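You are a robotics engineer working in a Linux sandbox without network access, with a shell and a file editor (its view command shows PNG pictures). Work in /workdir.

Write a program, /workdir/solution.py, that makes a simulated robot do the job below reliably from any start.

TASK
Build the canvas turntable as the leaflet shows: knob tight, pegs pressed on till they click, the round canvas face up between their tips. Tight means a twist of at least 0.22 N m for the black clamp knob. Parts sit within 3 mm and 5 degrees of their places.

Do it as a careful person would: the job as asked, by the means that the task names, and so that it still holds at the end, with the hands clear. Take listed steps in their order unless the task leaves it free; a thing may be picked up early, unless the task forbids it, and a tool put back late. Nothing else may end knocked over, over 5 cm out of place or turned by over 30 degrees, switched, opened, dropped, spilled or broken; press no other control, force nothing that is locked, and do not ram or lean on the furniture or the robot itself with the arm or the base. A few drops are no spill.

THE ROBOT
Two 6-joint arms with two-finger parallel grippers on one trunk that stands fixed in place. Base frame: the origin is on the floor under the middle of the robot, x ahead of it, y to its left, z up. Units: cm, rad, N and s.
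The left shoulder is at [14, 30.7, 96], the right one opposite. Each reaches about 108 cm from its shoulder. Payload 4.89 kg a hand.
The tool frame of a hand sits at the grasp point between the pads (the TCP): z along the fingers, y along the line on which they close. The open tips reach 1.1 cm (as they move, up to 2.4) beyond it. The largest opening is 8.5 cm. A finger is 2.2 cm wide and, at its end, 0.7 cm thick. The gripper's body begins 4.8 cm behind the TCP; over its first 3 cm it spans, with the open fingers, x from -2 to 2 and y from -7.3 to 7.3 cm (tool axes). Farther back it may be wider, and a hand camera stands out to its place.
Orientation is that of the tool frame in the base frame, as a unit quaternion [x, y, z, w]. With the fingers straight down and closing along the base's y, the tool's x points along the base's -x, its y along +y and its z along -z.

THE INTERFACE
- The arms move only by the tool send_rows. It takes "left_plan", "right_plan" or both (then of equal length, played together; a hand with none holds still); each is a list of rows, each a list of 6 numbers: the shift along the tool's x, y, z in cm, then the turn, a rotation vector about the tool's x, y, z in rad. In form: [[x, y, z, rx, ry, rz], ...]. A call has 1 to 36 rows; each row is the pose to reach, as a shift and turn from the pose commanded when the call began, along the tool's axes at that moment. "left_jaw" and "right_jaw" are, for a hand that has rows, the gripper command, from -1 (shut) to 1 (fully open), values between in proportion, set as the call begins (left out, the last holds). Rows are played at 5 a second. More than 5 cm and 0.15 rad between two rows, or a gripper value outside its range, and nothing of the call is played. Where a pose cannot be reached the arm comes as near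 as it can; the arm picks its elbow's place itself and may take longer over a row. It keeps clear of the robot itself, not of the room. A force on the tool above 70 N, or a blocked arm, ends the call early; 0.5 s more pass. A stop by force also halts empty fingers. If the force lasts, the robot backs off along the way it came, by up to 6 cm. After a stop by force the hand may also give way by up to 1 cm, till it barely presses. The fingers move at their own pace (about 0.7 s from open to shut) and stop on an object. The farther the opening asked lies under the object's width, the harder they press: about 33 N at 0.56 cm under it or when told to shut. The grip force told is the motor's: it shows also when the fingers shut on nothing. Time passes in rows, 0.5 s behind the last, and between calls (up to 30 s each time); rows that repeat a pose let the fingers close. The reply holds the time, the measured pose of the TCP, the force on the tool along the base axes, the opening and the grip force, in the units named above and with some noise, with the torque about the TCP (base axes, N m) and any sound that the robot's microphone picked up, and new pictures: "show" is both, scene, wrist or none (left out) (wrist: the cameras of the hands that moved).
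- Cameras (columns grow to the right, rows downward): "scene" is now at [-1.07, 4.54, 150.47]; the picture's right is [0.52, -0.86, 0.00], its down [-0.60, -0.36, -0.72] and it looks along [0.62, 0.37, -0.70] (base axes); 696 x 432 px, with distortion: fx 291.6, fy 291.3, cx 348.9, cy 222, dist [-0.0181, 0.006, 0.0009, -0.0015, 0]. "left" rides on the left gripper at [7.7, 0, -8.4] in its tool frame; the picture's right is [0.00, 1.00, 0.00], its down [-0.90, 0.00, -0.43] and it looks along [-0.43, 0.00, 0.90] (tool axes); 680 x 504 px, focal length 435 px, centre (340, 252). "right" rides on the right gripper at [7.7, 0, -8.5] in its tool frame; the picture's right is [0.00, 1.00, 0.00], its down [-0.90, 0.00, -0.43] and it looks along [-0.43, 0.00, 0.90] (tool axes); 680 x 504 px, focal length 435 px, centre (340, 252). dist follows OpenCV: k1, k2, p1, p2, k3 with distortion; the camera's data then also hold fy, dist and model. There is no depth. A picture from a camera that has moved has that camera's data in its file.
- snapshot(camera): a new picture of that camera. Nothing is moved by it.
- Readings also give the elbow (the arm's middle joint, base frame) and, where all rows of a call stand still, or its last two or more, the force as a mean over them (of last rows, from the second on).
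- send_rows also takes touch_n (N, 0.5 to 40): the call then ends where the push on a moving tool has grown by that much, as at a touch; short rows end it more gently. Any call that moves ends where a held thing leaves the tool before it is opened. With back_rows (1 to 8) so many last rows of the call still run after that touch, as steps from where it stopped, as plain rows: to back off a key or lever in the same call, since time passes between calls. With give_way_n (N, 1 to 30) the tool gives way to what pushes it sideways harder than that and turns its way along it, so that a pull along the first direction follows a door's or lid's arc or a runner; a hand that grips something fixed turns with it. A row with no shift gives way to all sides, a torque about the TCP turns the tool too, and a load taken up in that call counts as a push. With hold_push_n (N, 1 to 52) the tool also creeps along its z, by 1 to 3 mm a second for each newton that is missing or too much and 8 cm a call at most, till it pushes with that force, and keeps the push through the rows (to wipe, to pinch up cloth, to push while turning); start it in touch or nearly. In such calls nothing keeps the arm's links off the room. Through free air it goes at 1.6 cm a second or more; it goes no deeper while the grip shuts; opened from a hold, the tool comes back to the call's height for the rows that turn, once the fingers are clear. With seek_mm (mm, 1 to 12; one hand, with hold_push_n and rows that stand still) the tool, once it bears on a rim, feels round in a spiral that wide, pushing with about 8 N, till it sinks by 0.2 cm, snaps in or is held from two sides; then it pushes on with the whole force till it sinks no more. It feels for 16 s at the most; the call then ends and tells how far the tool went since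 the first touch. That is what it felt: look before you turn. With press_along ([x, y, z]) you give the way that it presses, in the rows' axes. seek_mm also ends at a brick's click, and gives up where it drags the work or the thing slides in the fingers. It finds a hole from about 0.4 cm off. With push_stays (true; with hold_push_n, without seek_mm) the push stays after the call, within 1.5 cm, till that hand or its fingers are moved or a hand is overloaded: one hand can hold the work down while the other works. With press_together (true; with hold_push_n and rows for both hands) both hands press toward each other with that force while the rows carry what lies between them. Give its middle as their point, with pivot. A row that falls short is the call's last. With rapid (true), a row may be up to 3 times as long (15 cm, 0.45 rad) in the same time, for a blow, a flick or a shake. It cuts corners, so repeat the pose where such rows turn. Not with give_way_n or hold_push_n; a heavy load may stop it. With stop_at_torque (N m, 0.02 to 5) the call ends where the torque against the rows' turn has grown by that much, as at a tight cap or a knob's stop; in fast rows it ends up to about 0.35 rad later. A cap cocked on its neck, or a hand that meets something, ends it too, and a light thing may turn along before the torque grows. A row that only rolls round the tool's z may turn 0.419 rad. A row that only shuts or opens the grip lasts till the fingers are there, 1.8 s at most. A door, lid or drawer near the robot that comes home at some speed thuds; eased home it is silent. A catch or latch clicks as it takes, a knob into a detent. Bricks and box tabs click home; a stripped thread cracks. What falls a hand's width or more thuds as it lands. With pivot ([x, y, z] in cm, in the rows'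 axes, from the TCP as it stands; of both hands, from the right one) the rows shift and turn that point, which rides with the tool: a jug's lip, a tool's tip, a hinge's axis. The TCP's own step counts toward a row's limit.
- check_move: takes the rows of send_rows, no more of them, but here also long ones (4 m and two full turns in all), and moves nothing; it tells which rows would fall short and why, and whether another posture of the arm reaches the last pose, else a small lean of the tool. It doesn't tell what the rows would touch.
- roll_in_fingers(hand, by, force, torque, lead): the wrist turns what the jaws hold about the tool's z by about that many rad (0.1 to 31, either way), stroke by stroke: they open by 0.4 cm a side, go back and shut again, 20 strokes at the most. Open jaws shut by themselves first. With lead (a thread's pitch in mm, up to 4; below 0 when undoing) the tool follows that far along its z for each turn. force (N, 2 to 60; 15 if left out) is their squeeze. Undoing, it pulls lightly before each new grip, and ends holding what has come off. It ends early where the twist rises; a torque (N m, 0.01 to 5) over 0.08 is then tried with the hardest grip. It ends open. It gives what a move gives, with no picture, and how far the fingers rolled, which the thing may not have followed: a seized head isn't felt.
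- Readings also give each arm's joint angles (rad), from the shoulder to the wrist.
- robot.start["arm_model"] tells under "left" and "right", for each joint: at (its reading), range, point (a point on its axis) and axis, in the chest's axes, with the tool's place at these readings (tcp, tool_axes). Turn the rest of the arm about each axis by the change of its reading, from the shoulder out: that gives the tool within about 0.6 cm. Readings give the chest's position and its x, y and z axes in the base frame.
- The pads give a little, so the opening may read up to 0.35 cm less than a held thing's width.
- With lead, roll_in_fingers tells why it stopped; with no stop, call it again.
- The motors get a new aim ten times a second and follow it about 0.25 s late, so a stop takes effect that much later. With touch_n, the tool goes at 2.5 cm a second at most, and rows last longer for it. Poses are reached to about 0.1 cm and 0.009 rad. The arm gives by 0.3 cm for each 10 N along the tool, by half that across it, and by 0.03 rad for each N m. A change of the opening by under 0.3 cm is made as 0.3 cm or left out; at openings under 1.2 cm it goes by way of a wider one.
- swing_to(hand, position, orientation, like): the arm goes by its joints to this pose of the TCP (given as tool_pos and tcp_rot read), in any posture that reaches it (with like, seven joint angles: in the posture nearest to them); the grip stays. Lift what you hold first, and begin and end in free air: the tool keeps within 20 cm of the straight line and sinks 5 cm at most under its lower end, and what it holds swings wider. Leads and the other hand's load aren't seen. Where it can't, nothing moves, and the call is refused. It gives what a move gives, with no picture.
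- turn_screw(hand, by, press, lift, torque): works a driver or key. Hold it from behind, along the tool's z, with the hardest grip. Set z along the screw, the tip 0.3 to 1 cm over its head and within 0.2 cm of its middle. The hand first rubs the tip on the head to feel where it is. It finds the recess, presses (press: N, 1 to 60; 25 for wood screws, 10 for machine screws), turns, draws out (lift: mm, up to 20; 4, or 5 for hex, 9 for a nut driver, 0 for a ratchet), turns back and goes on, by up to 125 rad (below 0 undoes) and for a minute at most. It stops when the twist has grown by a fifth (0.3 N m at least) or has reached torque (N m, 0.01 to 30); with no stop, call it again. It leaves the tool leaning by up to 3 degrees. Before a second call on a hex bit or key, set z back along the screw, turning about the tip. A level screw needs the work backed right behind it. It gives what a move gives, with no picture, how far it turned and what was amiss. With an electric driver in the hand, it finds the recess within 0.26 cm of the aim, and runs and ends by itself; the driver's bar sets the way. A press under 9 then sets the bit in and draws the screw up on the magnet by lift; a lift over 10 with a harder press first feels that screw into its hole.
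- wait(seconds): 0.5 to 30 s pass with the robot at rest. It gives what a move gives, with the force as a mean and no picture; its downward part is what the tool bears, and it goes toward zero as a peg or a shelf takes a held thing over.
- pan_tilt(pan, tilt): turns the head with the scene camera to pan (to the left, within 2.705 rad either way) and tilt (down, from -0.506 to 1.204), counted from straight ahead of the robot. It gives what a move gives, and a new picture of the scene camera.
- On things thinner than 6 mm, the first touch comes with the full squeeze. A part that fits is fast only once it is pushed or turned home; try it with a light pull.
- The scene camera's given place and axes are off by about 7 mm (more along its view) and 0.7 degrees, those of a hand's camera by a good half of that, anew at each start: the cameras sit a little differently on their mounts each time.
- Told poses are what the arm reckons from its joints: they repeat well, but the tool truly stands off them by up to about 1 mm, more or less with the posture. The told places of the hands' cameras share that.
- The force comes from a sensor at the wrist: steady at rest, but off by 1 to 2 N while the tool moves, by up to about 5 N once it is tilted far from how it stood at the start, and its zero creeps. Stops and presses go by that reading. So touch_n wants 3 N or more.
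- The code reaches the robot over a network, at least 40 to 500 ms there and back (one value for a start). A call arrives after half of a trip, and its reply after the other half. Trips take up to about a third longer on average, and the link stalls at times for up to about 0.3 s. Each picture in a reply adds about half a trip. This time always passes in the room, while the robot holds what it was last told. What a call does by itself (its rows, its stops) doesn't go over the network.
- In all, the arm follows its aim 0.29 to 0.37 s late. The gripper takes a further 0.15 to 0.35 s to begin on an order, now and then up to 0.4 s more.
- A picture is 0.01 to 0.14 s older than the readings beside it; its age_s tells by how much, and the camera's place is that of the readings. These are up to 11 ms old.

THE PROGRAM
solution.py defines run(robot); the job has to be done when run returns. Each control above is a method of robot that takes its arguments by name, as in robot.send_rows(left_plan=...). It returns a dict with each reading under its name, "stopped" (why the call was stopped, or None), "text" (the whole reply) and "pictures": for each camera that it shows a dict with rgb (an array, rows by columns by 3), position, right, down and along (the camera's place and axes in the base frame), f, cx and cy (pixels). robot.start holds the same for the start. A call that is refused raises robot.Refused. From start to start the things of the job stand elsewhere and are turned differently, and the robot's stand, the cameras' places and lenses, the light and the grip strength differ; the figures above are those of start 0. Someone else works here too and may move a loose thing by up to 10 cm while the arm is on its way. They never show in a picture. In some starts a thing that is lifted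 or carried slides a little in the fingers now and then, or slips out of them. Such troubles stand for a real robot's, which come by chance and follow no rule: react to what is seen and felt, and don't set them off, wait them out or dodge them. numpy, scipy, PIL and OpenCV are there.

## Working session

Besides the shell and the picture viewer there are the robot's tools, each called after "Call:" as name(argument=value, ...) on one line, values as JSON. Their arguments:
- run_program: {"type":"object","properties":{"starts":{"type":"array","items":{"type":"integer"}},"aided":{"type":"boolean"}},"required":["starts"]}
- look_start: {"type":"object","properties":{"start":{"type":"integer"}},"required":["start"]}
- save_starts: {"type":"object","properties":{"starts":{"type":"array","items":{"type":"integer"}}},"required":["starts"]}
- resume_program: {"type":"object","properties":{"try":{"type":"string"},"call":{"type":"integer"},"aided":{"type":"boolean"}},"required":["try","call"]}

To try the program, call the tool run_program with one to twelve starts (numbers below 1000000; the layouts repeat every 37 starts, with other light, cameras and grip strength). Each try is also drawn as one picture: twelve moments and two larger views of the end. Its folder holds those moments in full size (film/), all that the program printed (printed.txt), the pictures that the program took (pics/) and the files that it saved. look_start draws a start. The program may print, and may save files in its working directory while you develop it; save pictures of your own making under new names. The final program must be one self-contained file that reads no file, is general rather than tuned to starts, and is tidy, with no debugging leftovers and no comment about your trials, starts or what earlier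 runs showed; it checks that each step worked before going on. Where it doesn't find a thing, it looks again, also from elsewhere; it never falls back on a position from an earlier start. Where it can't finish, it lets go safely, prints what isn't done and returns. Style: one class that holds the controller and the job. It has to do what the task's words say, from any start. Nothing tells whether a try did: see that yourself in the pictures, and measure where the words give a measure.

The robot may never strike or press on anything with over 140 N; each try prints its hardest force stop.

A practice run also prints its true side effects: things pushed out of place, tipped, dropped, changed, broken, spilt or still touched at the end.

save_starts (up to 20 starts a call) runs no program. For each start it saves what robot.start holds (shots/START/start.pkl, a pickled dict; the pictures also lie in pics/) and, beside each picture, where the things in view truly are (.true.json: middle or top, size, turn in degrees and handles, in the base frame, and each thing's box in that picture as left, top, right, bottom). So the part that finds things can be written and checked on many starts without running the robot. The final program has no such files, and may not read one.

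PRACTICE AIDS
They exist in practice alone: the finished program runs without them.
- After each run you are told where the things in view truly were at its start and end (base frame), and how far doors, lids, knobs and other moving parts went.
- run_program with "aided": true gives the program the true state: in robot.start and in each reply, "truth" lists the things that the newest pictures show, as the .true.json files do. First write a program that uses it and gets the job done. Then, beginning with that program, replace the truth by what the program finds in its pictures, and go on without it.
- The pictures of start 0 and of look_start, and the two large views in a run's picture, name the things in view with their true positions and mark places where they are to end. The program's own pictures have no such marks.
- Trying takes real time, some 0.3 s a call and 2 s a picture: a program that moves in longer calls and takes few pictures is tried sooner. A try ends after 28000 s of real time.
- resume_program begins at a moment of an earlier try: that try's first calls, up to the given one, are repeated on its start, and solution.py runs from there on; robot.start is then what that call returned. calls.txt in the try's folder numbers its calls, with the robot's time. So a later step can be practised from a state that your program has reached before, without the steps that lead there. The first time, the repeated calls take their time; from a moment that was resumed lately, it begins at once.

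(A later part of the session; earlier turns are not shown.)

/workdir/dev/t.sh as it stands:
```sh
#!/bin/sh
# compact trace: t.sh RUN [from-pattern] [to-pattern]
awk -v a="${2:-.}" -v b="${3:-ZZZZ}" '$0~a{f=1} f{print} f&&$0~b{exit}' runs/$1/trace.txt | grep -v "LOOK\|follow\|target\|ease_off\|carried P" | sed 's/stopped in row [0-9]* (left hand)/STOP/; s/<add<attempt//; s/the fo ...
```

View /workdir/runs/024_start67/film.png

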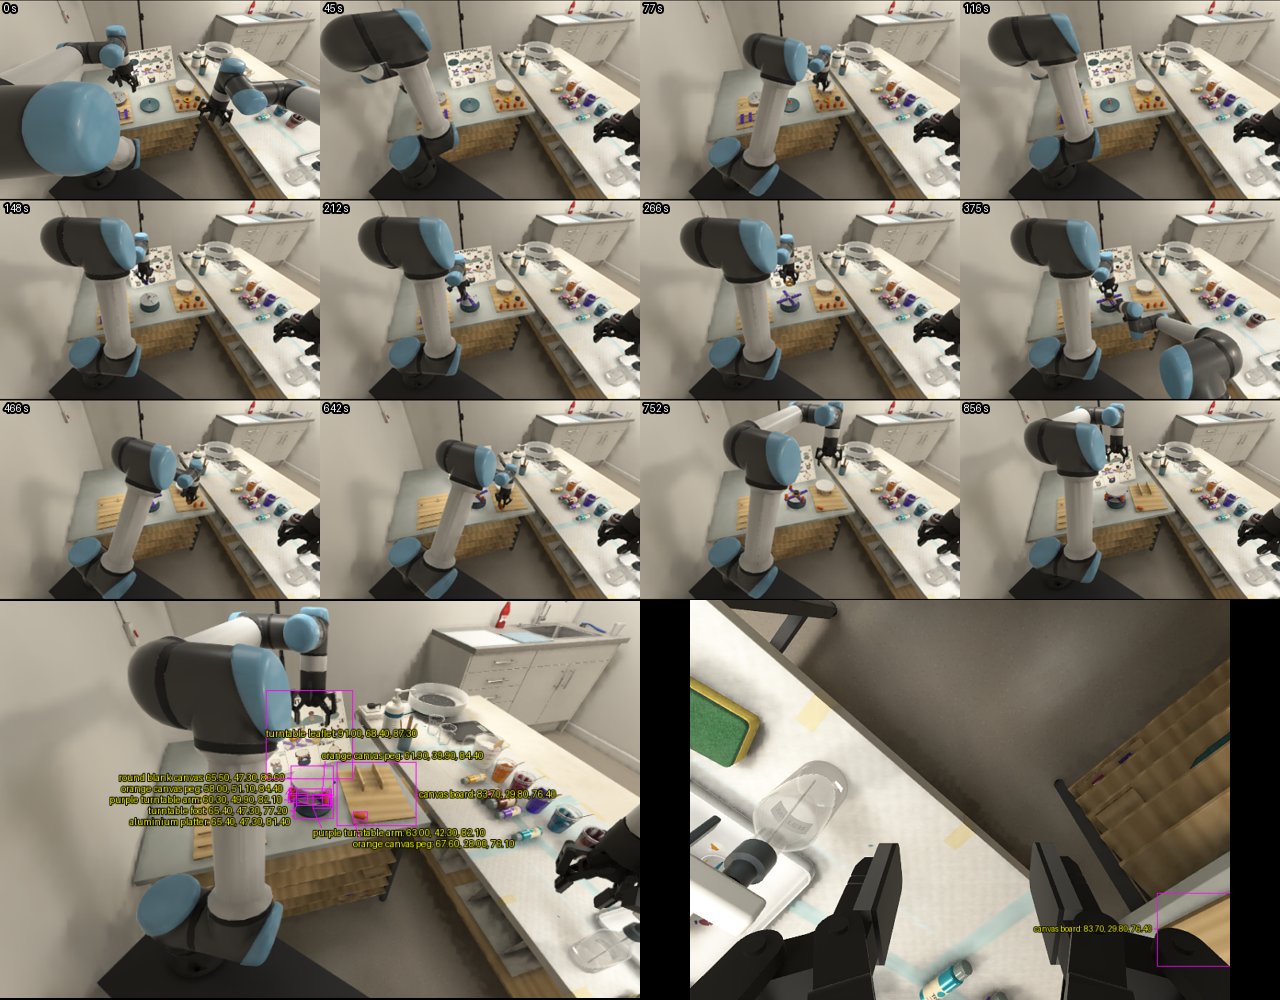

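```bash
cd /workdir && dev/t.sh 024_start57 'knob@219' | cut -c1-190 | grep -v "best_grasp" | head -190
```

```text
===== knob@219
#220 travel<find<grasp n11 {'left_jaw': -0.11} l[69.68, 27.07, 87.42] F[-0.2, -0.1, 0.1] Mz0.03 w3.76
    find (peg) -> P[67.62 27.76 74.9 ] yaw0.0 tilt0.0  ([67.7, 27.8, 77.2], -47.0, 0)
#222 travel<grasp<add n7 {'left_jaw': -0.11} l[67.69, 27.77, 81.7] F[-0.1, -0.4, 0.5] Mz0.01 w3.76
#224 move<grasp<add n9 {'touch_n': 5} l[67.67, 27.78, 78.27] F[-0.4, -0.2, 0.4] Mz0.02 w3.76
#225 set_opening<close_on<grasp n1 {'left_jaw': -1.0} l[67.68, 27.78, 78.28] F[-0.2, -0.4, 0.6] Mz0.02 w2.41
    grasp (peg) -> True  
#226 move n6  l[67.6, 27.76, 82.25] F[-0.3, -0.4, -0.5] Mz0.01 w2.41
    measure_grip (~) -> True  grip [ 0.01 -0.    3.38] tilt [-0.4 -0.1] at [67.59 27.74 78.88] true ([67.7, 27.8, 81.2], -47.0, 0)
#228 travel<look_at_turntable<thread n16  l[63.81, 60.08, 94.61] F[-0.3, -0.5, 0.0] Mz0.02 w2.41
    measure_grip (~) -> True  grip [ 0.   -0.01  3.38] tilt [-0.4 -0.1] at [63.8  60.05 91.23] true ([63.8, 60.1, 93.6], 25.0, 1)
#230 move<thread<add n6 {'touch_n': 8} l[64.61, 61.29, 86.92] F[0.0, -0.4, 0.4] Mz0.01 w2.41
    measure_grip (~) -> True  grip [ 0.02 -0.    3.38] tilt [-0.4 -0.1] at [64.62 61.29 83.55] true ([64.6, 61.3, 85.9], 25.0, 0)
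#232 thread n16 {'touch_n': 4} l[64.78, 61.33, 86.17] F[0.4, 0.4, 1.4] Mz0.01 w2.41 STOP: 
#233 push<work_down<add n5 {'hold_push_n': 10} l[64.86, 61.45, 85.75] F[1.8, 4.0, 6.0] Mz0.02 w2.41
    work_down (peg) -> True  82.37
#234 push<click_peg<add n6 {'hold_push_n': 28} l[64.94, 61.55, 84.89] F[-1.1, 0.6, 21.1] Mz0.03 w2.41 heard: snap
#238 set_opening<release<add n1 {'left_jaw': -0.11} l[64.88, 61.39, 84.94] F[-0.4, 0.1, 0.3] Mz0.01 w3.83
#239 travel<seated<add n11  l[64.97, 58.39, 94.68] F[-0.1, 0.0, -0.2] Mz0.01 w3.83
    seated ((peg 8.00 8.30 0.79)) -> True  [([64.8, 61.3, 84.4], 25.0, 2), ([71.4, 23.8, 77.2], -47.0, 0), ([75.0, 19.8, 77.2], -47.0, 0), ([78.7, 15.9, 77.2], -47.0, 0)]
===== peg@240
#241 travel<find<grasp n14 {'left_jaw': -0.11} l[73.32, 22.96, 87.48] F[-0.2, 0.0, 0.7] Mz0.03 w3.83
    find (peg) -> P[71.28 23.79 74.9 ] yaw0.0 tilt0.0  ([71.4, 23.8, 77.2], -47.0, 0)
#243 travel<grasp<add n9 {'left_jaw': -0.11} l[71.32, 23.76, 81.72] F[-0.4, -0.6, 0.2] Mz0.02 w3.83
#245 move<grasp<add n9 {'touch_n': 5} l[71.33, 23.74, 78.31] F[0.0, -0.2, 0.6] Mz0.05 w3.83
#246 set_opening<close_on<grasp n1 {'left_jaw': -1.0} l[71.33, 23.74, 78.32] F[0.1, -0.3, 0.7] Mz0.04 w2.41
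    grasp (peg) -> True  
#247 move n6  l[71.26, 23.78, 82.28] F[-0.3, -0.3, -0.5] Mz0.02 w2.41
    measure_grip (~) -> True  grip [ 0.01 -0.01  3.42] tilt [-0.2  0. ] at [71.24 23.8  78.86] true ([71.3, 23.8, 81.2], -47.0, 0)
#249 travel<look_at_turntable<thread n15  l[62.3, 46.68, 94.12] F[-0.4, -0.9, 0.2] Mz0.0 w0.0 heard: thud STOP: the held thing left the tool; the commanded pose is now th
===== peg FAILED@249
#250 travel<overlook<find n13 {'left_jaw': 1.0} l[62.93, 47.21, 110.22] F[-0.1, -0.6, -1.0] Mz0.0 w8.52
#252 travel<find<grasp n14 {'left_jaw': -0.11} l[77.28, 18.38, 86.58] F[-0.3, -0.5, 0.1] Mz0.02 w3.8
    find (peg) -> P[74.93 19.84 74.9 ] yaw0.0 tilt0.0  ([75.0, 19.8, 77.2], -47.0, 0)
#254 travel<grasp<add n9 {'left_jaw': -0.11} l[74.98, 19.82, 81.75] F[-0.7, -0.6, 0.4] Mz0.03 w3.8
#256 move<grasp<add n10 {'touch_n': 5} l[74.98, 19.82, 78.31] F[-0.6, -0.4, 0.4] Mz0.03 w3.8
#257 set_opening<close_on<grasp n1 {'left_jaw': -1.0} l[74.98, 19.82, 78.31] F[-0.7, -0.5, 0.5] Mz0.03 w2.41
    grasp (peg) -> True  
#258 move n6  l[74.94, 19.81, 82.25] F[-0.5, -0.1, -0.8] Mz0.0 w2.41
    measure_grip (~) -> True  grip [-0.03 -0.01  3.41] tilt [-0.1 -0.1] at [74.98 19.82 78.81] true ([75.0, 19.8, 81.2], -47.0, 0)
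#260 travel<look_at_turntable<thread n16  l[58.83, 55.2, 94.65] F[-0.1, -0.8, -0.3] Mz0.0 w2.41
    measure_grip (~) -> True  grip [-0.03 -0.    3.41] tilt [-0.1 -0.1] at [58.79 55.19 91.23] true ([58.8, 55.3, 93.6], -59.0, 0)
#262 move<thread<add n7 {'touch_n': 8} l[53.2, 59.05, 86.92] F[-0.4, -0.7, 0.1] Mz0.03 w2.41
    measure_grip (~) -> True  grip [-0.04 -0.01  3.41] tilt [-0.1 -0.1] at [53.21 58.99 83.5 ] true ([53.2, 59.1, 85.9], -59.0, 0)
#264 thread n16 {'touch_n': 4} l[53.1, 59.13, 86.02] F[0.2, -0.4, 1.0] Mz0.02 w2.37 STOP: 
#265 push<work_down<add n5 {'hold_push_n': 10} l[53.08, 59.13, 85.91] F[-3.7, 1.9, 9.4] Mz-0.04 w2.37
#266 push<work_down<add n5 {'hold_push_n': 10, 'seek_mm': 2} l[53.05, 59.11, 85.87] F[-4.4, 2.7, 7.7] Mz-0.03 w2.37 the left tool went since the first touch: [-0.02, -0.0
    work_down (peg) -> True  82.46
#267 push<click_peg<add n6 {'hold_push_n': 28} l[52.95, 59.29, 85.75] F[-6.4, 3.1, 28.1] Mz-0.05 w2.41
#271 set_opening<release<click_peg n1 {'left_jaw': -0.11} l[52.95, 59.05, 85.84] F[-0.1, -0.4, 0.0] Mz-0.01 w3.83
#272 move<click_peg<add n6  l[53.09, 59.06, 88.99] F[-0.1, -0.2, -0.3] Mz0.0 w3.83
#273 set_opening<close_on<click_peg n1 {'left_jaw': -1.0} l[53.09, 59.06, 88.99] F[-0.4, -0.1, -0.3] Mz0.0 w0.0
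#274 push<click_peg<add n6 {'hold_push_n': 28} l[52.91, 59.13, 85.41] F[-0.1, -0.2, 0.3] Mz0.0 w0.0
===== peg FAILED@274
#275 travel<overlook<find n17 {'left_jaw': 1.0} l[53.59, 59.75, 110.17] F[-0.3, -0.4, -0.6] Mz0.03 w8.52
#277 travel<overlook<find n5 {'left_jaw': 1.0} l[44.53, 65.68, 110.15] F[-0.1, -0.2, -0.4] Mz0.02 w8.52
#279 travel<find<grasp n10 {'left_jaw': -0.11} l[54.18, 60.11, 87.45] F[0.1, -0.2, 0.4] Mz0.02 w3.83
#281 travel<settled<find n16  l[51.34, 57.59, 86.66] F[-0.1, -0.2, 0.6] Mz0.02 w3.83
    find (peg) -> P[51.38 57.17 75.19] yaw50.7 tilt89.7  ([52.9, 59.1, 75.2], -38.0, 90)
    make_room (peg P[51.38 57.17 75.19] yaw50.7 tilt89.7) -> False  
#283 travel<grasp<add n26 {'left_jaw': -0.29} l[55.51, 62.76, 78.85] F[2.9, 21.7, 12.5] Mz1.52 w3.04
#284 travel<grasp<add n23 {'left_jaw': -0.29} l[55.23, 61.91, 78.73] F[4.5, 20.2, 24.8] Mz1.71 w3.16
#286 move<grasp<add n10 {'touch_n': 5} l[55.15, 61.93, 78.69] F[-2.0, -0.4, 0.2] Mz0.23 w3.04 STOP: 
#287 move<grasp<add n3  l[55.26, 62.01, 78.71] F[-2.5, -1.7, -1.6] Mz0.17 w3.04
#288 move<grasp<add n3  l[56.96, 64.22, 80.7] F[-2.3, -2.0, -1.8] Mz0.15 w3.04
    grasp (peg) -> False  
===== peg FAILED@288
#289 travel<find<grasp n17 {'left_jaw': -0.11} l[54.51, 60.12, 85.65] F[-0.4, -0.1, 0.3] Mz0.02 w3.83
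#291 travel<overlook<find n9 {'left_jaw': 1.0} l[53.29, 59.55, 110.19] F[-0.6, -0.6, -0.4] Mz0.0 w8.52
#293 travel<overlook<find n10 {'left_jaw': 1.0} l[74.13, 37.02, 110.27] F[-0.8, -0.2, -0.4] Mz0.03 w8.52
#295 travel<overlook<find n14 {'left_jaw': 1.0} l[42.84, 71.56, 109.95] F[-0.2, -1.2, -0.5] Mz0.02 w8.52
#297 travel<find<grasp n11 {'left_jaw': -0.11} l[53.65, 60.74, 85.44] F[-0.2, -0.2, 0.2] Mz0.03 w3.83
#299 travel<overlook<find n10 {'left_jaw': 1.0} l[53.41, 59.16, 110.14] F[-0.3, -0.4, -0.3] Mz0.03 w8.48
#301 travel<overlook<find n5 {'left_jaw': 1.0} l[60.69, 54.96, 110.19] F[-0.3, -0.3, -0.4] Mz0.03 w8.48
#303 travel<overlook<find n6 {'left_jaw': 1.0} l[50.28, 45.58, 110.23] F[-0.5, -0.5, -0.4] Mz0.01 w8.48
#305 travel<overlook<find n12 {'left_jaw': 1.0} l[76.24, 19.9, 110.35] F[-0.2, -0.2, -0.6] Mz0.0 w8.48
#307 travel<overlook<find n21 {'left_jaw': 1.0} l[27.14, 73.73, 109.85] F[0.4, -0.7, -0.3] Mz0.02 w8.48
#309 travel<find<grasp n16 {'left_jaw': -0.11} l[55.1, 58.35, 85.81] F[-0.2, -0.7, 0.4] Mz0.04 w3.83
#311 travel<settled<find n22  l[51.7, 56.65, 85.02] F[-0.2, -0.3, 0.2] Mz0.03 w3.83
    find (peg) -> P[51.57 57.03 75.17] yaw50.0 tilt88.6  ([53.1, 58.9, 75.2], -38.0, 90)
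    make_room (peg P[51.57 57.03 75.17] yaw50.0 tilt88.6) -> False  
#313 travel<grasp<add n22 {'left_jaw': -0.29} l[55.26, 61.94, 78.44] F[-0.9, 6.3, 2.5] Mz0.52 w3.0
#315 move<grasp<add n10 {'touch_n': 5} l[55.24, 61.93, 78.34] F[-1.9, 0.6, -1.0] Mz0.3 w3.04 STOP: 
#316 move<grasp<add n3  l[55.33, 61.97, 78.46] F[-3.0, 2.5, -2.4] Mz0.34 w3.0
#317 move<grasp<add n3  l[57.08, 64.14, 80.47] F[-2.6, -2.1, -1.7] Mz0.17 w3.04
    grasp (peg) -> False  
===== peg FAILED@317
#318 travel<find<grasp n17 {'left_jaw': -0.11} l[54.67, 59.92, 85.67] F[-0.2, -0.2, 0.7] Mz0.02 w3.83
#320 travel<overlook<find n9 {'left_jaw': 1.0} l[53.39, 59.27, 110.22] F[-0.6, -0.5, -0.4] Mz0.02 w8.52
#322 travel<overlook<find n10 {'left_jaw': 1.0} l[74.08, 37.1, 110.11] F[-0.5, -0.2, -0.5] Mz0.03 w8.52
#324 travel<find<grasp n11 {'left_jaw': -0.11} l[65.4, 43.35, 85.07] F[-0.3, -0.5, 0.6] Mz0.02 w3.83
#326 travel<settled<find n22  l[62.37, 43.04, 84.39] F[-0.1, -0.5, 0.6] Mz0.04 w3.83
    find (peg) -> P[62.45 42.74 75.21] yaw-37.4 tilt89.9  ([64.4, 41.3, 75.2], -129.0, 90)
#328 travel<grasp<add n18 {'left_jaw': -0.11} l[67.19, 38.99, 78.28] F[-2.6, -0.4, -2.7] Mz-0.17 w3.83
#330 move<grasp<add n9 {'touch_n': 5} l[64.96, 40.68, 76.39] F[-2.7, -0.2, -2.8] Mz-0.19 w3.83
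#331 set_opening<close_on<grasp n1 {'left_jaw': -1.0} l[64.97, 40.68, 76.3] F[-2.8, -0.4, -3.1] Mz-0.2 w2.41
    grasp (peg) -> True  
#332 move n6  l[67.52, 38.67, 78.61] F[-3.2, 0.3, -3.6] Mz-0.18 w2.41
    measure_grip (~) -> True  grip [ 0.76 -0.02  3.36] tilt [-33.2  -0. ] at [65.   40.69 77.32] true ([66.9, 39.3, 77.5], -128.0, 90)
#334 travel<set_down<add n24  l[66.24, 27.71, 81.07] F[-0.9, -0.5, 1.6] Mz0.05 w2.41
#335 move<set_down<add n14 {'touch_n': 4} l[66.26, 27.75, 78.03] F[-0.4, -0.1, 2.4] Mz0.01 w2.41 STOP: 
#336 set_opening<release<set_down n1 {'left_jaw': -0.11} l[66.26, 27.75, 78.03] F[-0.6, 0.0, 2.2] Mz0.01 w3.83
#337 move<set_down<add n6  l[63.38, 27.71, 82.08] F[-0.7, -0.4, 1.5] Mz0.03 w3.83
    set_down () -> None  
===== peg FAILED@337
#338 travel<find<grasp n22 {'left_jaw': -0.11} l[63.44, 68.05, 87.5] F[-0.3, -0.2, 0.6] Mz0.04 w3.83
#340 travel<find<grasp n7 {'left_jaw': -0.11} l[66.44, 62.03, 90.11] F[-0.2, -0.4, 0.1] Mz0.01 w3.83
#342 travel<find<grasp n14 {'left_jaw': -0.11} l[65.53, 62.06, 90.43] F[0.1, -0.8, 0.0] Mz0.02 w3.83
#344 travel<find<grasp n20 {'left_jaw': -0.11} l[65.33, 61.02, 90.18] F[-0.4, -0.6, 0.2] Mz0.03 w3.83
#346 travel<find<grasp n25 {'left_jaw': -0.11} l[63.96, 60.72, 90.06] F[-0.2, -0.5, 0.5] Mz0.04 w3.83
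#348 set_opening<let_go n1 {'left_jaw': 0.32} l[63.96, 60.71, 90.07] F[-0.2, -0.7, 0.1] Mz0.03 w5.64
#349 move<let_go n4  l[63.93, 60.68, 96.03] F[-0.5, -0.7, -0.2] Mz0.01 w5.64
```

```bash
cd /workdir && sed -n 1,300p src/a_vision.py
```

```text
"""Builds the canvas turntable with the left hand; the right hand only steadies the platter.

Lengths are in cm, angles in rad, forces in N.  A pose is a 4 x 4 matrix.  Every part is found by
its colour and measured by fitting the edges of its model to a picture of the left hand's camera.
"""
from contextlib import suppress
from itertools import product
from types import SimpleNamespace

import cv2
import numpy as np
from scipy.ndimage import gaussian_filter1d, maximum_filter
from scipy.optimize import least_squares
from scipy.spatial.transform import Rotation

# ---------------------------------------------------------------------------------------- geometry

UP = np.array([0.0, 0.0, 1.0])
CAMERA_PLACE = np.array([7.69, 0.0, -8.455])
CAMERA_AXES = Rotation.from_euler("YZ", [-0.4458, np.pi / 2]).as_matrix()


def pose_of(position=(0, 0, 0), axes=np.eye(3)):
    pose = np.eye(4)
    pose[:3, :3], pose[:3, 3] = axes, position
    return pose


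def turn(vector):
    return Rotation.from_rotvec(vector).as_matrix()


def upright(position, yaw=0.0):
    return pose_of(position, turn(yaw * UP))


def carry(pose, points):
    return np.asarray(points) @ pose[:3, :3].T + pose[:3, 3]


def unit(angle):
    return np.array([np.cos(angle), np.sin(angle), 0.0])


def wrap(angle, period=2 * np.pi):
    return (angle + period / 2) % period - period / 2


def yaw_of(pose):
    return np.arctan2(pose[1, 0], pose[0, 0])


def tilt_of(pose):
    return np.arccos(np.clip(pose[2, 2], -1, 1))


def gap(a, b):
    """Level distance of two points."""
    return np.hypot(a[0] - b[0], a[1] - b[1])


def fingers_down(heading, lean=0.0):
    """Tool axes with the camera facing `heading` and the fingers leaning that way by `lean`."""
    return turn(heading * UP) @ turn([0, -lean, 0]) @ np.diag([-1.0, 1.0, -1.0])


def finger_reach(opening):
    """How far the fingertips stand beyond the TCP."""
    return 2.4 - 5.7 * (1 - np.sqrt(1 - ((opening / 2 - 0.55) / 5.7) ** 2))


def raised(pose, height):
    return pose_of(pose[:3, 3] + height * UP, pose[:3, :3])


def backed(tool, distance):
    """The tool pose drawn back along its fingers."""
    return tool @ pose_of(-distance * UP)


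def turned(pose, vector, point):
    """The pose turned by a rotation vector about a point."""
    return pose_of(point, turn(vector)) @ pose_of(-np.asarray(point)) @ pose


def stretch(start, goal, step=4.0, swing=0.0):
    """Poses along the line from start to goal, which first turn by `swing` about the vertical."""
    shift, axes = goal[:3, 3] - start[:3, 3], start[:3, :3]
    rest = Rotation.from_matrix((turn(swing * UP) @ axes).T @ goal[:3, :3]).as_rotvec()
    count = np.ceil(max(np.linalg.norm(shift) / step, (abs(swing) + np.linalg.norm(rest)) / 0.135) - 1e-6)
    return [pose_of(start[:3, 3] + s * shift, turn(s * swing * UP) @ axes @ turn(s * rest))
            for s in np.arange(1, count + 1) / max(count, 1)]


def way_up(tool, level):
    """Two tool poses on the way to a level: drawn back along the fingers, then up and not leaning."""
    distance = max(level - tool[2, 3], 0) / -tool[2, 2]
    if tool[2, 2] < -0.95:
        return 2 * [backed(tool, distance)]
    out = backed(tool, min(distance, 5))
    return out, pose_of(np.r_[out[:2, 3], max(level, out[2, 3])], fingers_down(yaw_of(tool) + np.pi))


def viewpoint(point, heading, height, ahead, lean=0.0):
    """The tool pose that puts the camera `height` above a point and `ahead` behind it."""
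    axes = fingers_down(heading, lean)
    return pose_of(point + height * UP - ahead * unit(heading) - axes @ CAMERA_PLACE, axes)


# ------------------------------------------------------------------------------------------ models


def model(posts=(), rings=(), slabs=()):
    """Upright cylinders (x, y, r, z0, z1), level circles (x, y, r, z), boxes (yaw, low, high)."""
    return SimpleNamespace(posts=list(posts), rings=list(rings), slabs=list(slabs))


def joined(*pieces):
    """One model of several, each given as (model, height, radius, bearing)."""
    whole = model()
    for piece, z, radius, yaw in pieces:
        pose, shift = upright(radius * unit(yaw), yaw), np.array([radius, 0, z])
        for x, y, r, z0, z1 in piece.posts:
            whole.posts.append((*carry(pose, [x, y, 0])[:2], r, z0 + z, z1 + z))
        for x, y, r, z0 in piece.rings:
            whole.rings.append((*carry(pose, [x, y, 0])[:2], r, z0 + z))
        whole.slabs += [(yaw, low + shift, high + shift) for _, low, high in piece.slabs]
    return whole


def finger_model(opening):
    """Rough boxes round the fingers and their links, in the tool's frame."""
    half, tip = opening / 2, finger_reach(opening)
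    boxes = [(1.2, half - 0.08, half + 0.9, 0.05), (1.2, half, half + 1.6, -1.0),
             (1.7, half + 0.2, half + 2.8, -3.0), (2.0, half + 0.2, 7.5, -4.6)]
    return model(slabs=[(yaw, np.array([-x, y0, -9.0]), np.array([x, y1, tip + end]))
                        for x, y0, y1, end in boxes for yaw in (0, np.pi)])


TABLE, BOARD = 74.0, 74.9
ROWS = np.pi / 4 + np.pi / 2 * np.arange(4)
PINS = [radius * unit(row)[:2] for row in ROWS for radius in (3.8, 5.8)]
ARM_RADIUS, STUD_RADIUS = 4.8, 8.3


def hold(width, tips, middle, play=1.4):
    """A way to hold a part: the opening, the heights of the fingertips and of the hold's middle."""
    return SimpleNamespace(width=width, tips=tips, middle=middle, span=width + play)


def part(shape, rest, face, colour, held_by=None, seat=0.0, pin=0.0):
    """A model with its origin at the middle of its underside, and what the job needs to know.

    rest: its height as laid out; face: (inner radius, outer radius, height) of the face it is known
    by; colour: ranges of hue, chroma and lightness of that face; seat, pin: its height on the
    turntable, and the top of the pin that it goes over.
    """
    return SimpleNamespace(shape=shape, rest=rest, face=face, colour=colour, hold=held_by,
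                           seat=seat, pin=pin)


ANY = (-9, 9)
PARTS = {
    "foot": part(model([(0, 0, 7.5, 0, 1.2), (0, 0, 0.6, 3.0, 6.25)], [(0, 0, 0.44, 6.4)]),
                 TABLE, (2.5, 7.5, 1.2), ((2.9, 4.1), (0.1, 9), ANY)),
    "washer": part(model([(0, 0, 1.78, 0, 0.4)], [(0, 0, 0.7, 0.4)]),
                   75.7, (0.9, 1.8, 0.4), ((0.77, 1.05), (0.45, 9), ANY), hold(3.6, -0.05, 0.2), 77.0, 80.4),
    "bearing": part(model([(0, 0, 1.58, 0, 1.0)], [(0, 0, r, 1.0) for r in (0.68, 0.91, 1.37)]),
                    BOARD, (0.95, 1.6, 1.0), ((-0.45, 0.5), (0.1, 9), ANY), hold(3.2, 0.2, 0.6), 77.4, 80.4),
    "platter": part(model([(0, 0, 6.98, 2.2, 2.8), (0, 0, 1.3, 2.8, 4.68), (0, 0, 0.39, 4.7, 5.95)]
                          + [(x, y, 0.29, 2.8, 3.88) for x, y in PINS]),
                    75.7, (1.5, 7.0, 2.8), (ANY, (0, 0.14), (-0.6, 9)), hold(2.6, 3.05, 3.9), 78.4, 80.4),
    "arm": part(model([(3.5, 0, 0.3, 0.8, 1.7)], [(x, 0, 0.33, 0.8) for x in (-1, 1)],
                      [(0, np.array([-3.2, -1.1, 0]), np.array([5.0, 1.1, 0.8]))]),
                75.7, (0, 1.1, 0.8), ((4.6, 5.45), (0.3, 9), ANY), hold(2.2, 0.08, 0.4), 81.2, 82.4),
    "ring": part(model([(0, 0, 2.89, 0, 1.2)], [(0, 0, 1.36, 1.2)]),
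                 BOARD, (1.6, 2.9, 1.2), ((1.06, 1.4), (0.55, 9), ANY), hold(5.8, 0.2, 0.7), 82.0, 83.1),
    "knob": part(model([(0, 0, 2.05, 0.56, 1.8)], [(0, 0, 0.41, 1.8)]),
                 BOARD, (0.6, 2.08, 1.8), (ANY, (0, 0.16), (-9, -0.55)), hold(4.1, 0.5, 1.2), 84.0, 84.5),
    "peg": part(model([(0, 0, 1.2, 0, 3.7)], [(0, 0, 0.3, 4.7)]),
                BOARD, (0, 1.2, 3.7), ((0.45, 0.88), (0.55, 9), ANY), hold(2.4, 1.0, 2.1), 82.0, 83.0),
    "canvas": part(model([(0, 0, 7.6, 0, 1.6)]),
                   78.9, (0, 7.6, 1.6), (ANY, (0, 0.12), (-0.6, 9)), hold(1.6, 0.0, 0.8), 85.7, 86.7),
}
PEG_TIP = hold(1.0, 4.1, 4.4, 0.7)
CANVAS_RIM = model([(0, 0, 7.6, 0, 1.2)], [(0, 0, 7.6, 1.33), (0, 0, 7.6, 1.48), (0, 0, 7.48, 1.6)])

# The canvas's rack, and the bounds of the room that the hand may use, from the middle of the rack.
RACK = model(slabs=[(yaw, np.array([-7, 3.6, 0]), np.array([7, 4.4, 4.9])) for yaw in (0, np.pi)])
BOUNDS = model(slabs=[(0, np.array([17, -90, 0]), np.array([90, 120, 40])),
                      (0, np.array([-90, -90, 0]), np.array([90, -16, 12])),
                      (0, np.array([-90, 90, 0]), np.array([90, 120, 60]))])


def extent(shape, pose):
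    """The low and the high corner of the upright box round a model."""
    points = [r * unit(angle) + (x, y, z) for x, y, r, *heights in shape.posts for z in heights
              for angle in np.arange(0, 6.28, 0.2)]
    points += [turn(yaw * UP) @ corner for yaw, *ends in shape.slabs for corner in product(*zip(*ends))]
    points = carry(pose, points)
    return points.min(0), points.max(0)


def distance_to(shape, points):
    """How far points lie outside a model (below 0: inside), in the model's frame."""
    beyond = [np.c_[np.hypot(*(points[:, :2] - (x, y)).T) - r,
                    np.maximum(z0 - points[:, 2], points[:, 2] - z1)] for x, y, r, z0, z1 in shape.posts]
    for yaw, low, high in shape.slabs:
        local = points @ turn(yaw * UP)
        beyond.append(np.maximum(low - local, local - high))
    return np.min([np.linalg.norm(np.maximum(b, 0), axis=1) + np.minimum(b.max(1), 0) for b in beyond], 0)


def hand_balls(tool, opening, across):
    """Balls (x, y, z, r) that outline the fingers, hand, camera and wrist; across: the elbow's axis."""
    half, tip = opening / 2, finger_reach(opening)
    balls = np.array([(share * x, side * (half + out), tip - back, 0)
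                      for x, out, back in ((1.1, 0, 0), (1.1, 0.8, 0), (1.1, 1.5, 1.5), (1.4, 2.4, 3.2),
                                           (1.9, 3.6, 5), (2.0, 4.5, 7))
                      for share in (-1, -0.5, 0, 0.5, 1) for side in (-1, 1)]
                     + [(8.2, 0, -9.4, 2.9), (0, 0, -9.5, 4.2), (0, 0, -16, 4.2), (0, 0, -24.2, 6)])
    balls[:, :3] = carry(tool, balls[:, :3])
    link = np.cross(across, tool[:3, 2])
    joint = balls[-1] + np.r_[10 * link / np.linalg.norm(link), 0]
    return np.vstack([balls, joint, joint + np.r_[12.7 * across, 0]])


def hidden(shape, points, eye, margin=-0.04):
    """Which of the points the model hides from the eye, all in the model's frame."""
    rays = eye - points + 1e-9
    result = np.zeros(len(points), bool)
    for x, y, r, z0, z1 in shape.posts:
        ends = (np.array([[z0 - margin], [z1 + margin]]) - points[:, 2]) / rays[:, 2]
        near, far = np.maximum(ends.min(0), 0), np.minimum(ends.max(0), 1)
        off, level = points[:, :2] - (x, y), rays[:, :2]
        along = np.clip(-(off * level).sum(1) / (level * level).sum(1), near, far)
        result |= (far > near) & (np.hypot(*(off + along[:, None] * level).T) < r + margin)
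    for yaw, low, high in shape.slabs:
        axes = turn(yaw * UP)
        ends = (np.array([low - margin, high + margin])[:, None] - points @ axes) / (rays @ axes)
        result |= np.maximum(ends.min(0).max(1), 0) < np.minimum(ends.max(0).min(1), 1)
    return result


def outline(shape, eye, spacing):
    """Points and directions along those edges of the model that the eye can see."""
    circles, lines, points, ways = list(shape.rings), [], [], []
    for x, y, r, z0, z1 in shape.posts:
        circles += [(x, y, r, z0), (x, y, r, z1)]
        distance = gap(eye, (x, y))
        if distance > 1.5 * r:
            for side in (-1, 1):
                angle = np.arctan2(eye[1] - y, eye[0] - x) + side * np.arccos(r / distance)
                foot = np.array([x, y, 0]) + r * unit(angle)
                lines.append((foot + z0 * UP, foot + z1 * UP))
    for yaw, low, high in shape.slabs:
        corners = [turn(yaw * UP) @ [a[0], b[1], 0]
                   for a, b in ((low, low), (high, low), (high, high), (low, high))]
        lines += [(corners[i - 1] + z * UP, corners[i] + z * UP)
                  for i in range(4) for z in (low[2], high[2])]
    for x, y, r, z in circles:
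        angles = np.linspace(0, 2 * np.pi, int(np.clip(6.3 * r / spacing, 14, 90)), endpoint=False)
        c, s = np.cos(angles), np.sin(angles)
        points.append(np.c_[x + r * c, y + r * s, z + 0 * c])
        ways.append(np.c_[-s, c, 0 * c])
    for a, b in lines:
        length = np.linalg.norm(b - a)
        seen = np.linalg.norm(np.cross(b - a, eye - a)) / np.linalg.norm(eye - a)
        count = int(min(seen / spacing, 30))
        points.append(a + np.outer((np.arange(count) + 0.5) / max(count, 1), b - a))
        ways.append(np.tile((b - a) / length, (count, 1)))
    points, ways = np.vstack(points), np.vstack(ways)
    shown = ~hidden(shape, points, eye)
    return points[shown], ways[shown]


# ------------------------------------------------------------------------------------------ vision


def view_of(picture, offset, mount, opening):
    """A picture of the left hand's camera, with its colours and edges worked out.

    offset: how far the camera's told places lie off the tool's readings; mount: the camera's true
    pose, seen from the told one.
    """
    axes = Rotation.from_matrix(np.c_[picture["right"], picture["down"], picture["along"]]).as_matrix()
    told = pose_of(picture["position"] - offset, axes)
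    tool = told @ np.linalg.inv(pose_of(CAMERA_PLACE, CAMERA_AXES))
    smooth = cv2.GaussianBlur(picture["rgb"].astype(np.float32), (0, 0), 0.8)
    logs = np.log(smooth + 8)
    tone = np.dstack([logs[..., 0] - logs[..., 1], logs[..., 1] - logs[..., 2], logs.mean(2)])
    grey = (np.abs(tone[..., :2]).max(2) < 0.17) & (tone[..., 2] > 4.2) & (smooth.max(2) < 245)
    if grey.mean() > 0.02:
        tone -= np.median(tone[grey], 0)
    else:
        tone -= (0, 0.04, np.median(tone[..., 2]))
    colour = np.dstack([np.arctan2(tone[..., 1], tone[..., 0]),
                        np.hypot(tone[..., 0], tone[..., 1]), tone[..., 2]])
    slopes = slopes_of(24 * np.sqrt(smooth + 4))
    noise = max(np.median(np.sqrt((slopes ** 2).sum((2, 3)))), 0.8)
```

```bash
cd /workdir && for r in runs/01[2-6]* runs/020* runs/024*; do n=$(grep -c "hold_push_n': \(3[0-9]\|4[0-9]\|5[0-9]\)" $r/trace.txt 2>/dev/null); t=$(grep -c "close_on<click_peg" $r/trace.txt 2>/dev/null); echo -n "$(basename $r):$n/$t "; done; echo; grep -h -B2 -A2 "hold_push_n': \(4[0-9]\|5[0-9]\)" runs/014*/trace.txt runs/016*/trace.txt | grep "push<" | sed 's/ t[0-9.]* / /; s/ j7 [-0-9.]*//' | cut -c1-170 | head -60
```

```text
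012_start38:/ 012_start42:/ 012_start47:/ 012_start51:/ 012_start58:/ 012_start63:/ 012_start68:/ 012_start72:/ 013_start38:2/0 013_start42:8/0 013_start47:0/0 013_start51:0/0 014_start39:0/0 014_start40:1/0 014_start41:0/0 014_start43:0/0 014_start44:1/0 014_start45:1/0 014_start46:1/0 014_start47:0/0 014_start48:0/0 014_start49:0/0 014_start50:0/0 014_start51:0/0 015_start51:0/0 016_start41:0/0 016_start45:1/0 016_start49:1/0 016_start51:2/0 020_start41:1/0 020_start52:0/0 020_start53:0/0 020_start54:3/0 020_start55:1/0 020_start56:3/0 020_start57:0/0 020_start59:0/0 024_start57:0/1 024_start60:0/0 024_start61:0/0 024_start62:0/0 024_start64:0/0 024_start65:0/0 024_start66:0/0 024_start67:2/2 
#290 push<click_peg<add n6 {'hold_push_n': 28} l[60.46, 40.01, 85.02] F[-5.4, -7.5, 25.7] Mz0.02 w2.39
#291 push<click_peg<add n6 {'hold_push_n': 40} l[60.5, 39.9, 84.69] F[-7.9, -8.4, 39.3] Mz0.06 w2.39 heard: snap
#430 push<click_peg<add n6 {'hold_push_n': 28} l[70.85, 50.03, 85.26] F[3.0, -3.1, 25.6] Mz0.04 w2.39
#431 push<click_peg<add n6 {'hold_push_n': 40} l[70.95, 50.12, 84.9] F[2.7, -2.4, 39.9] Mz0.06 w2.39 heard: snap
#301 push<click_peg<add n6 {'hold_push_n': 28} l[73.12, 44.77, 85.25] F[4.1, -2.3, 26.6] Mz0.0 w2.37
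#302 push<click_peg<add n6 {'hold_push_n': 40} l[73.19, 44.81, 84.92] F[4.8, -1.5, 38.6] Mz-0.01 w2.37 heard: snap
#263 push<click_peg<add n6 {'hold_push_n': 28} l[52.67, 56.69, 85.15] F[-2.6, -0.1, 25.7] Mz-0.03 w2.4
#264 push<click_peg<add n6 {'hold_push_n': 40} l[52.68, 56.76, 84.77] F[-5.5, -0.6, 39.0] Mz-0.06 w2.4 heard: snap
#294 push<click_peg<add n6 {'hold_push_n': 28} l[73.41, 44.93, 85.18] F[1.7, -0.7, 26.0] Mz-0.01 w2.39
#295 push<click_peg<add n6 {'hold_push_n': 40} l[73.49, 44.99, 84.78] F[2.4, -0.2, 38.9] Mz-0.01 w2.37 heard: snap
#238 push<click_peg<add n6 {'hold_push_n': 28} l[71.64, 54.71, 85.23] F[0.1, 1.2, 25.6] Mz0.0 w2.39
#239 push<click_peg<add n6 {'hold_push_n': 40} l[71.68, 54.73, 84.8] F[-1.6, 0.3, 38.9] Mz0.01 w2.39 heard: snap
#266 push<click_peg<add n6 {'hold_push_n': 28} l[57.21, 38.54, 85.43] F[-1.0, 2.0, 24.3] Mz-0.03 w2.41
#267 push<click_peg<add n6 {'hold_push_n': 40} l[57.3, 38.56, 84.18] F[0.9, 3.4, 27.5] Mz-0.07 w2.41
#268 push<click_peg<add n6 {'hold_push_n': 50} l[57.26, 38.6, 84.18] F[-5.3, 4.1, 49.5] Mz-0.15 w2.41
```

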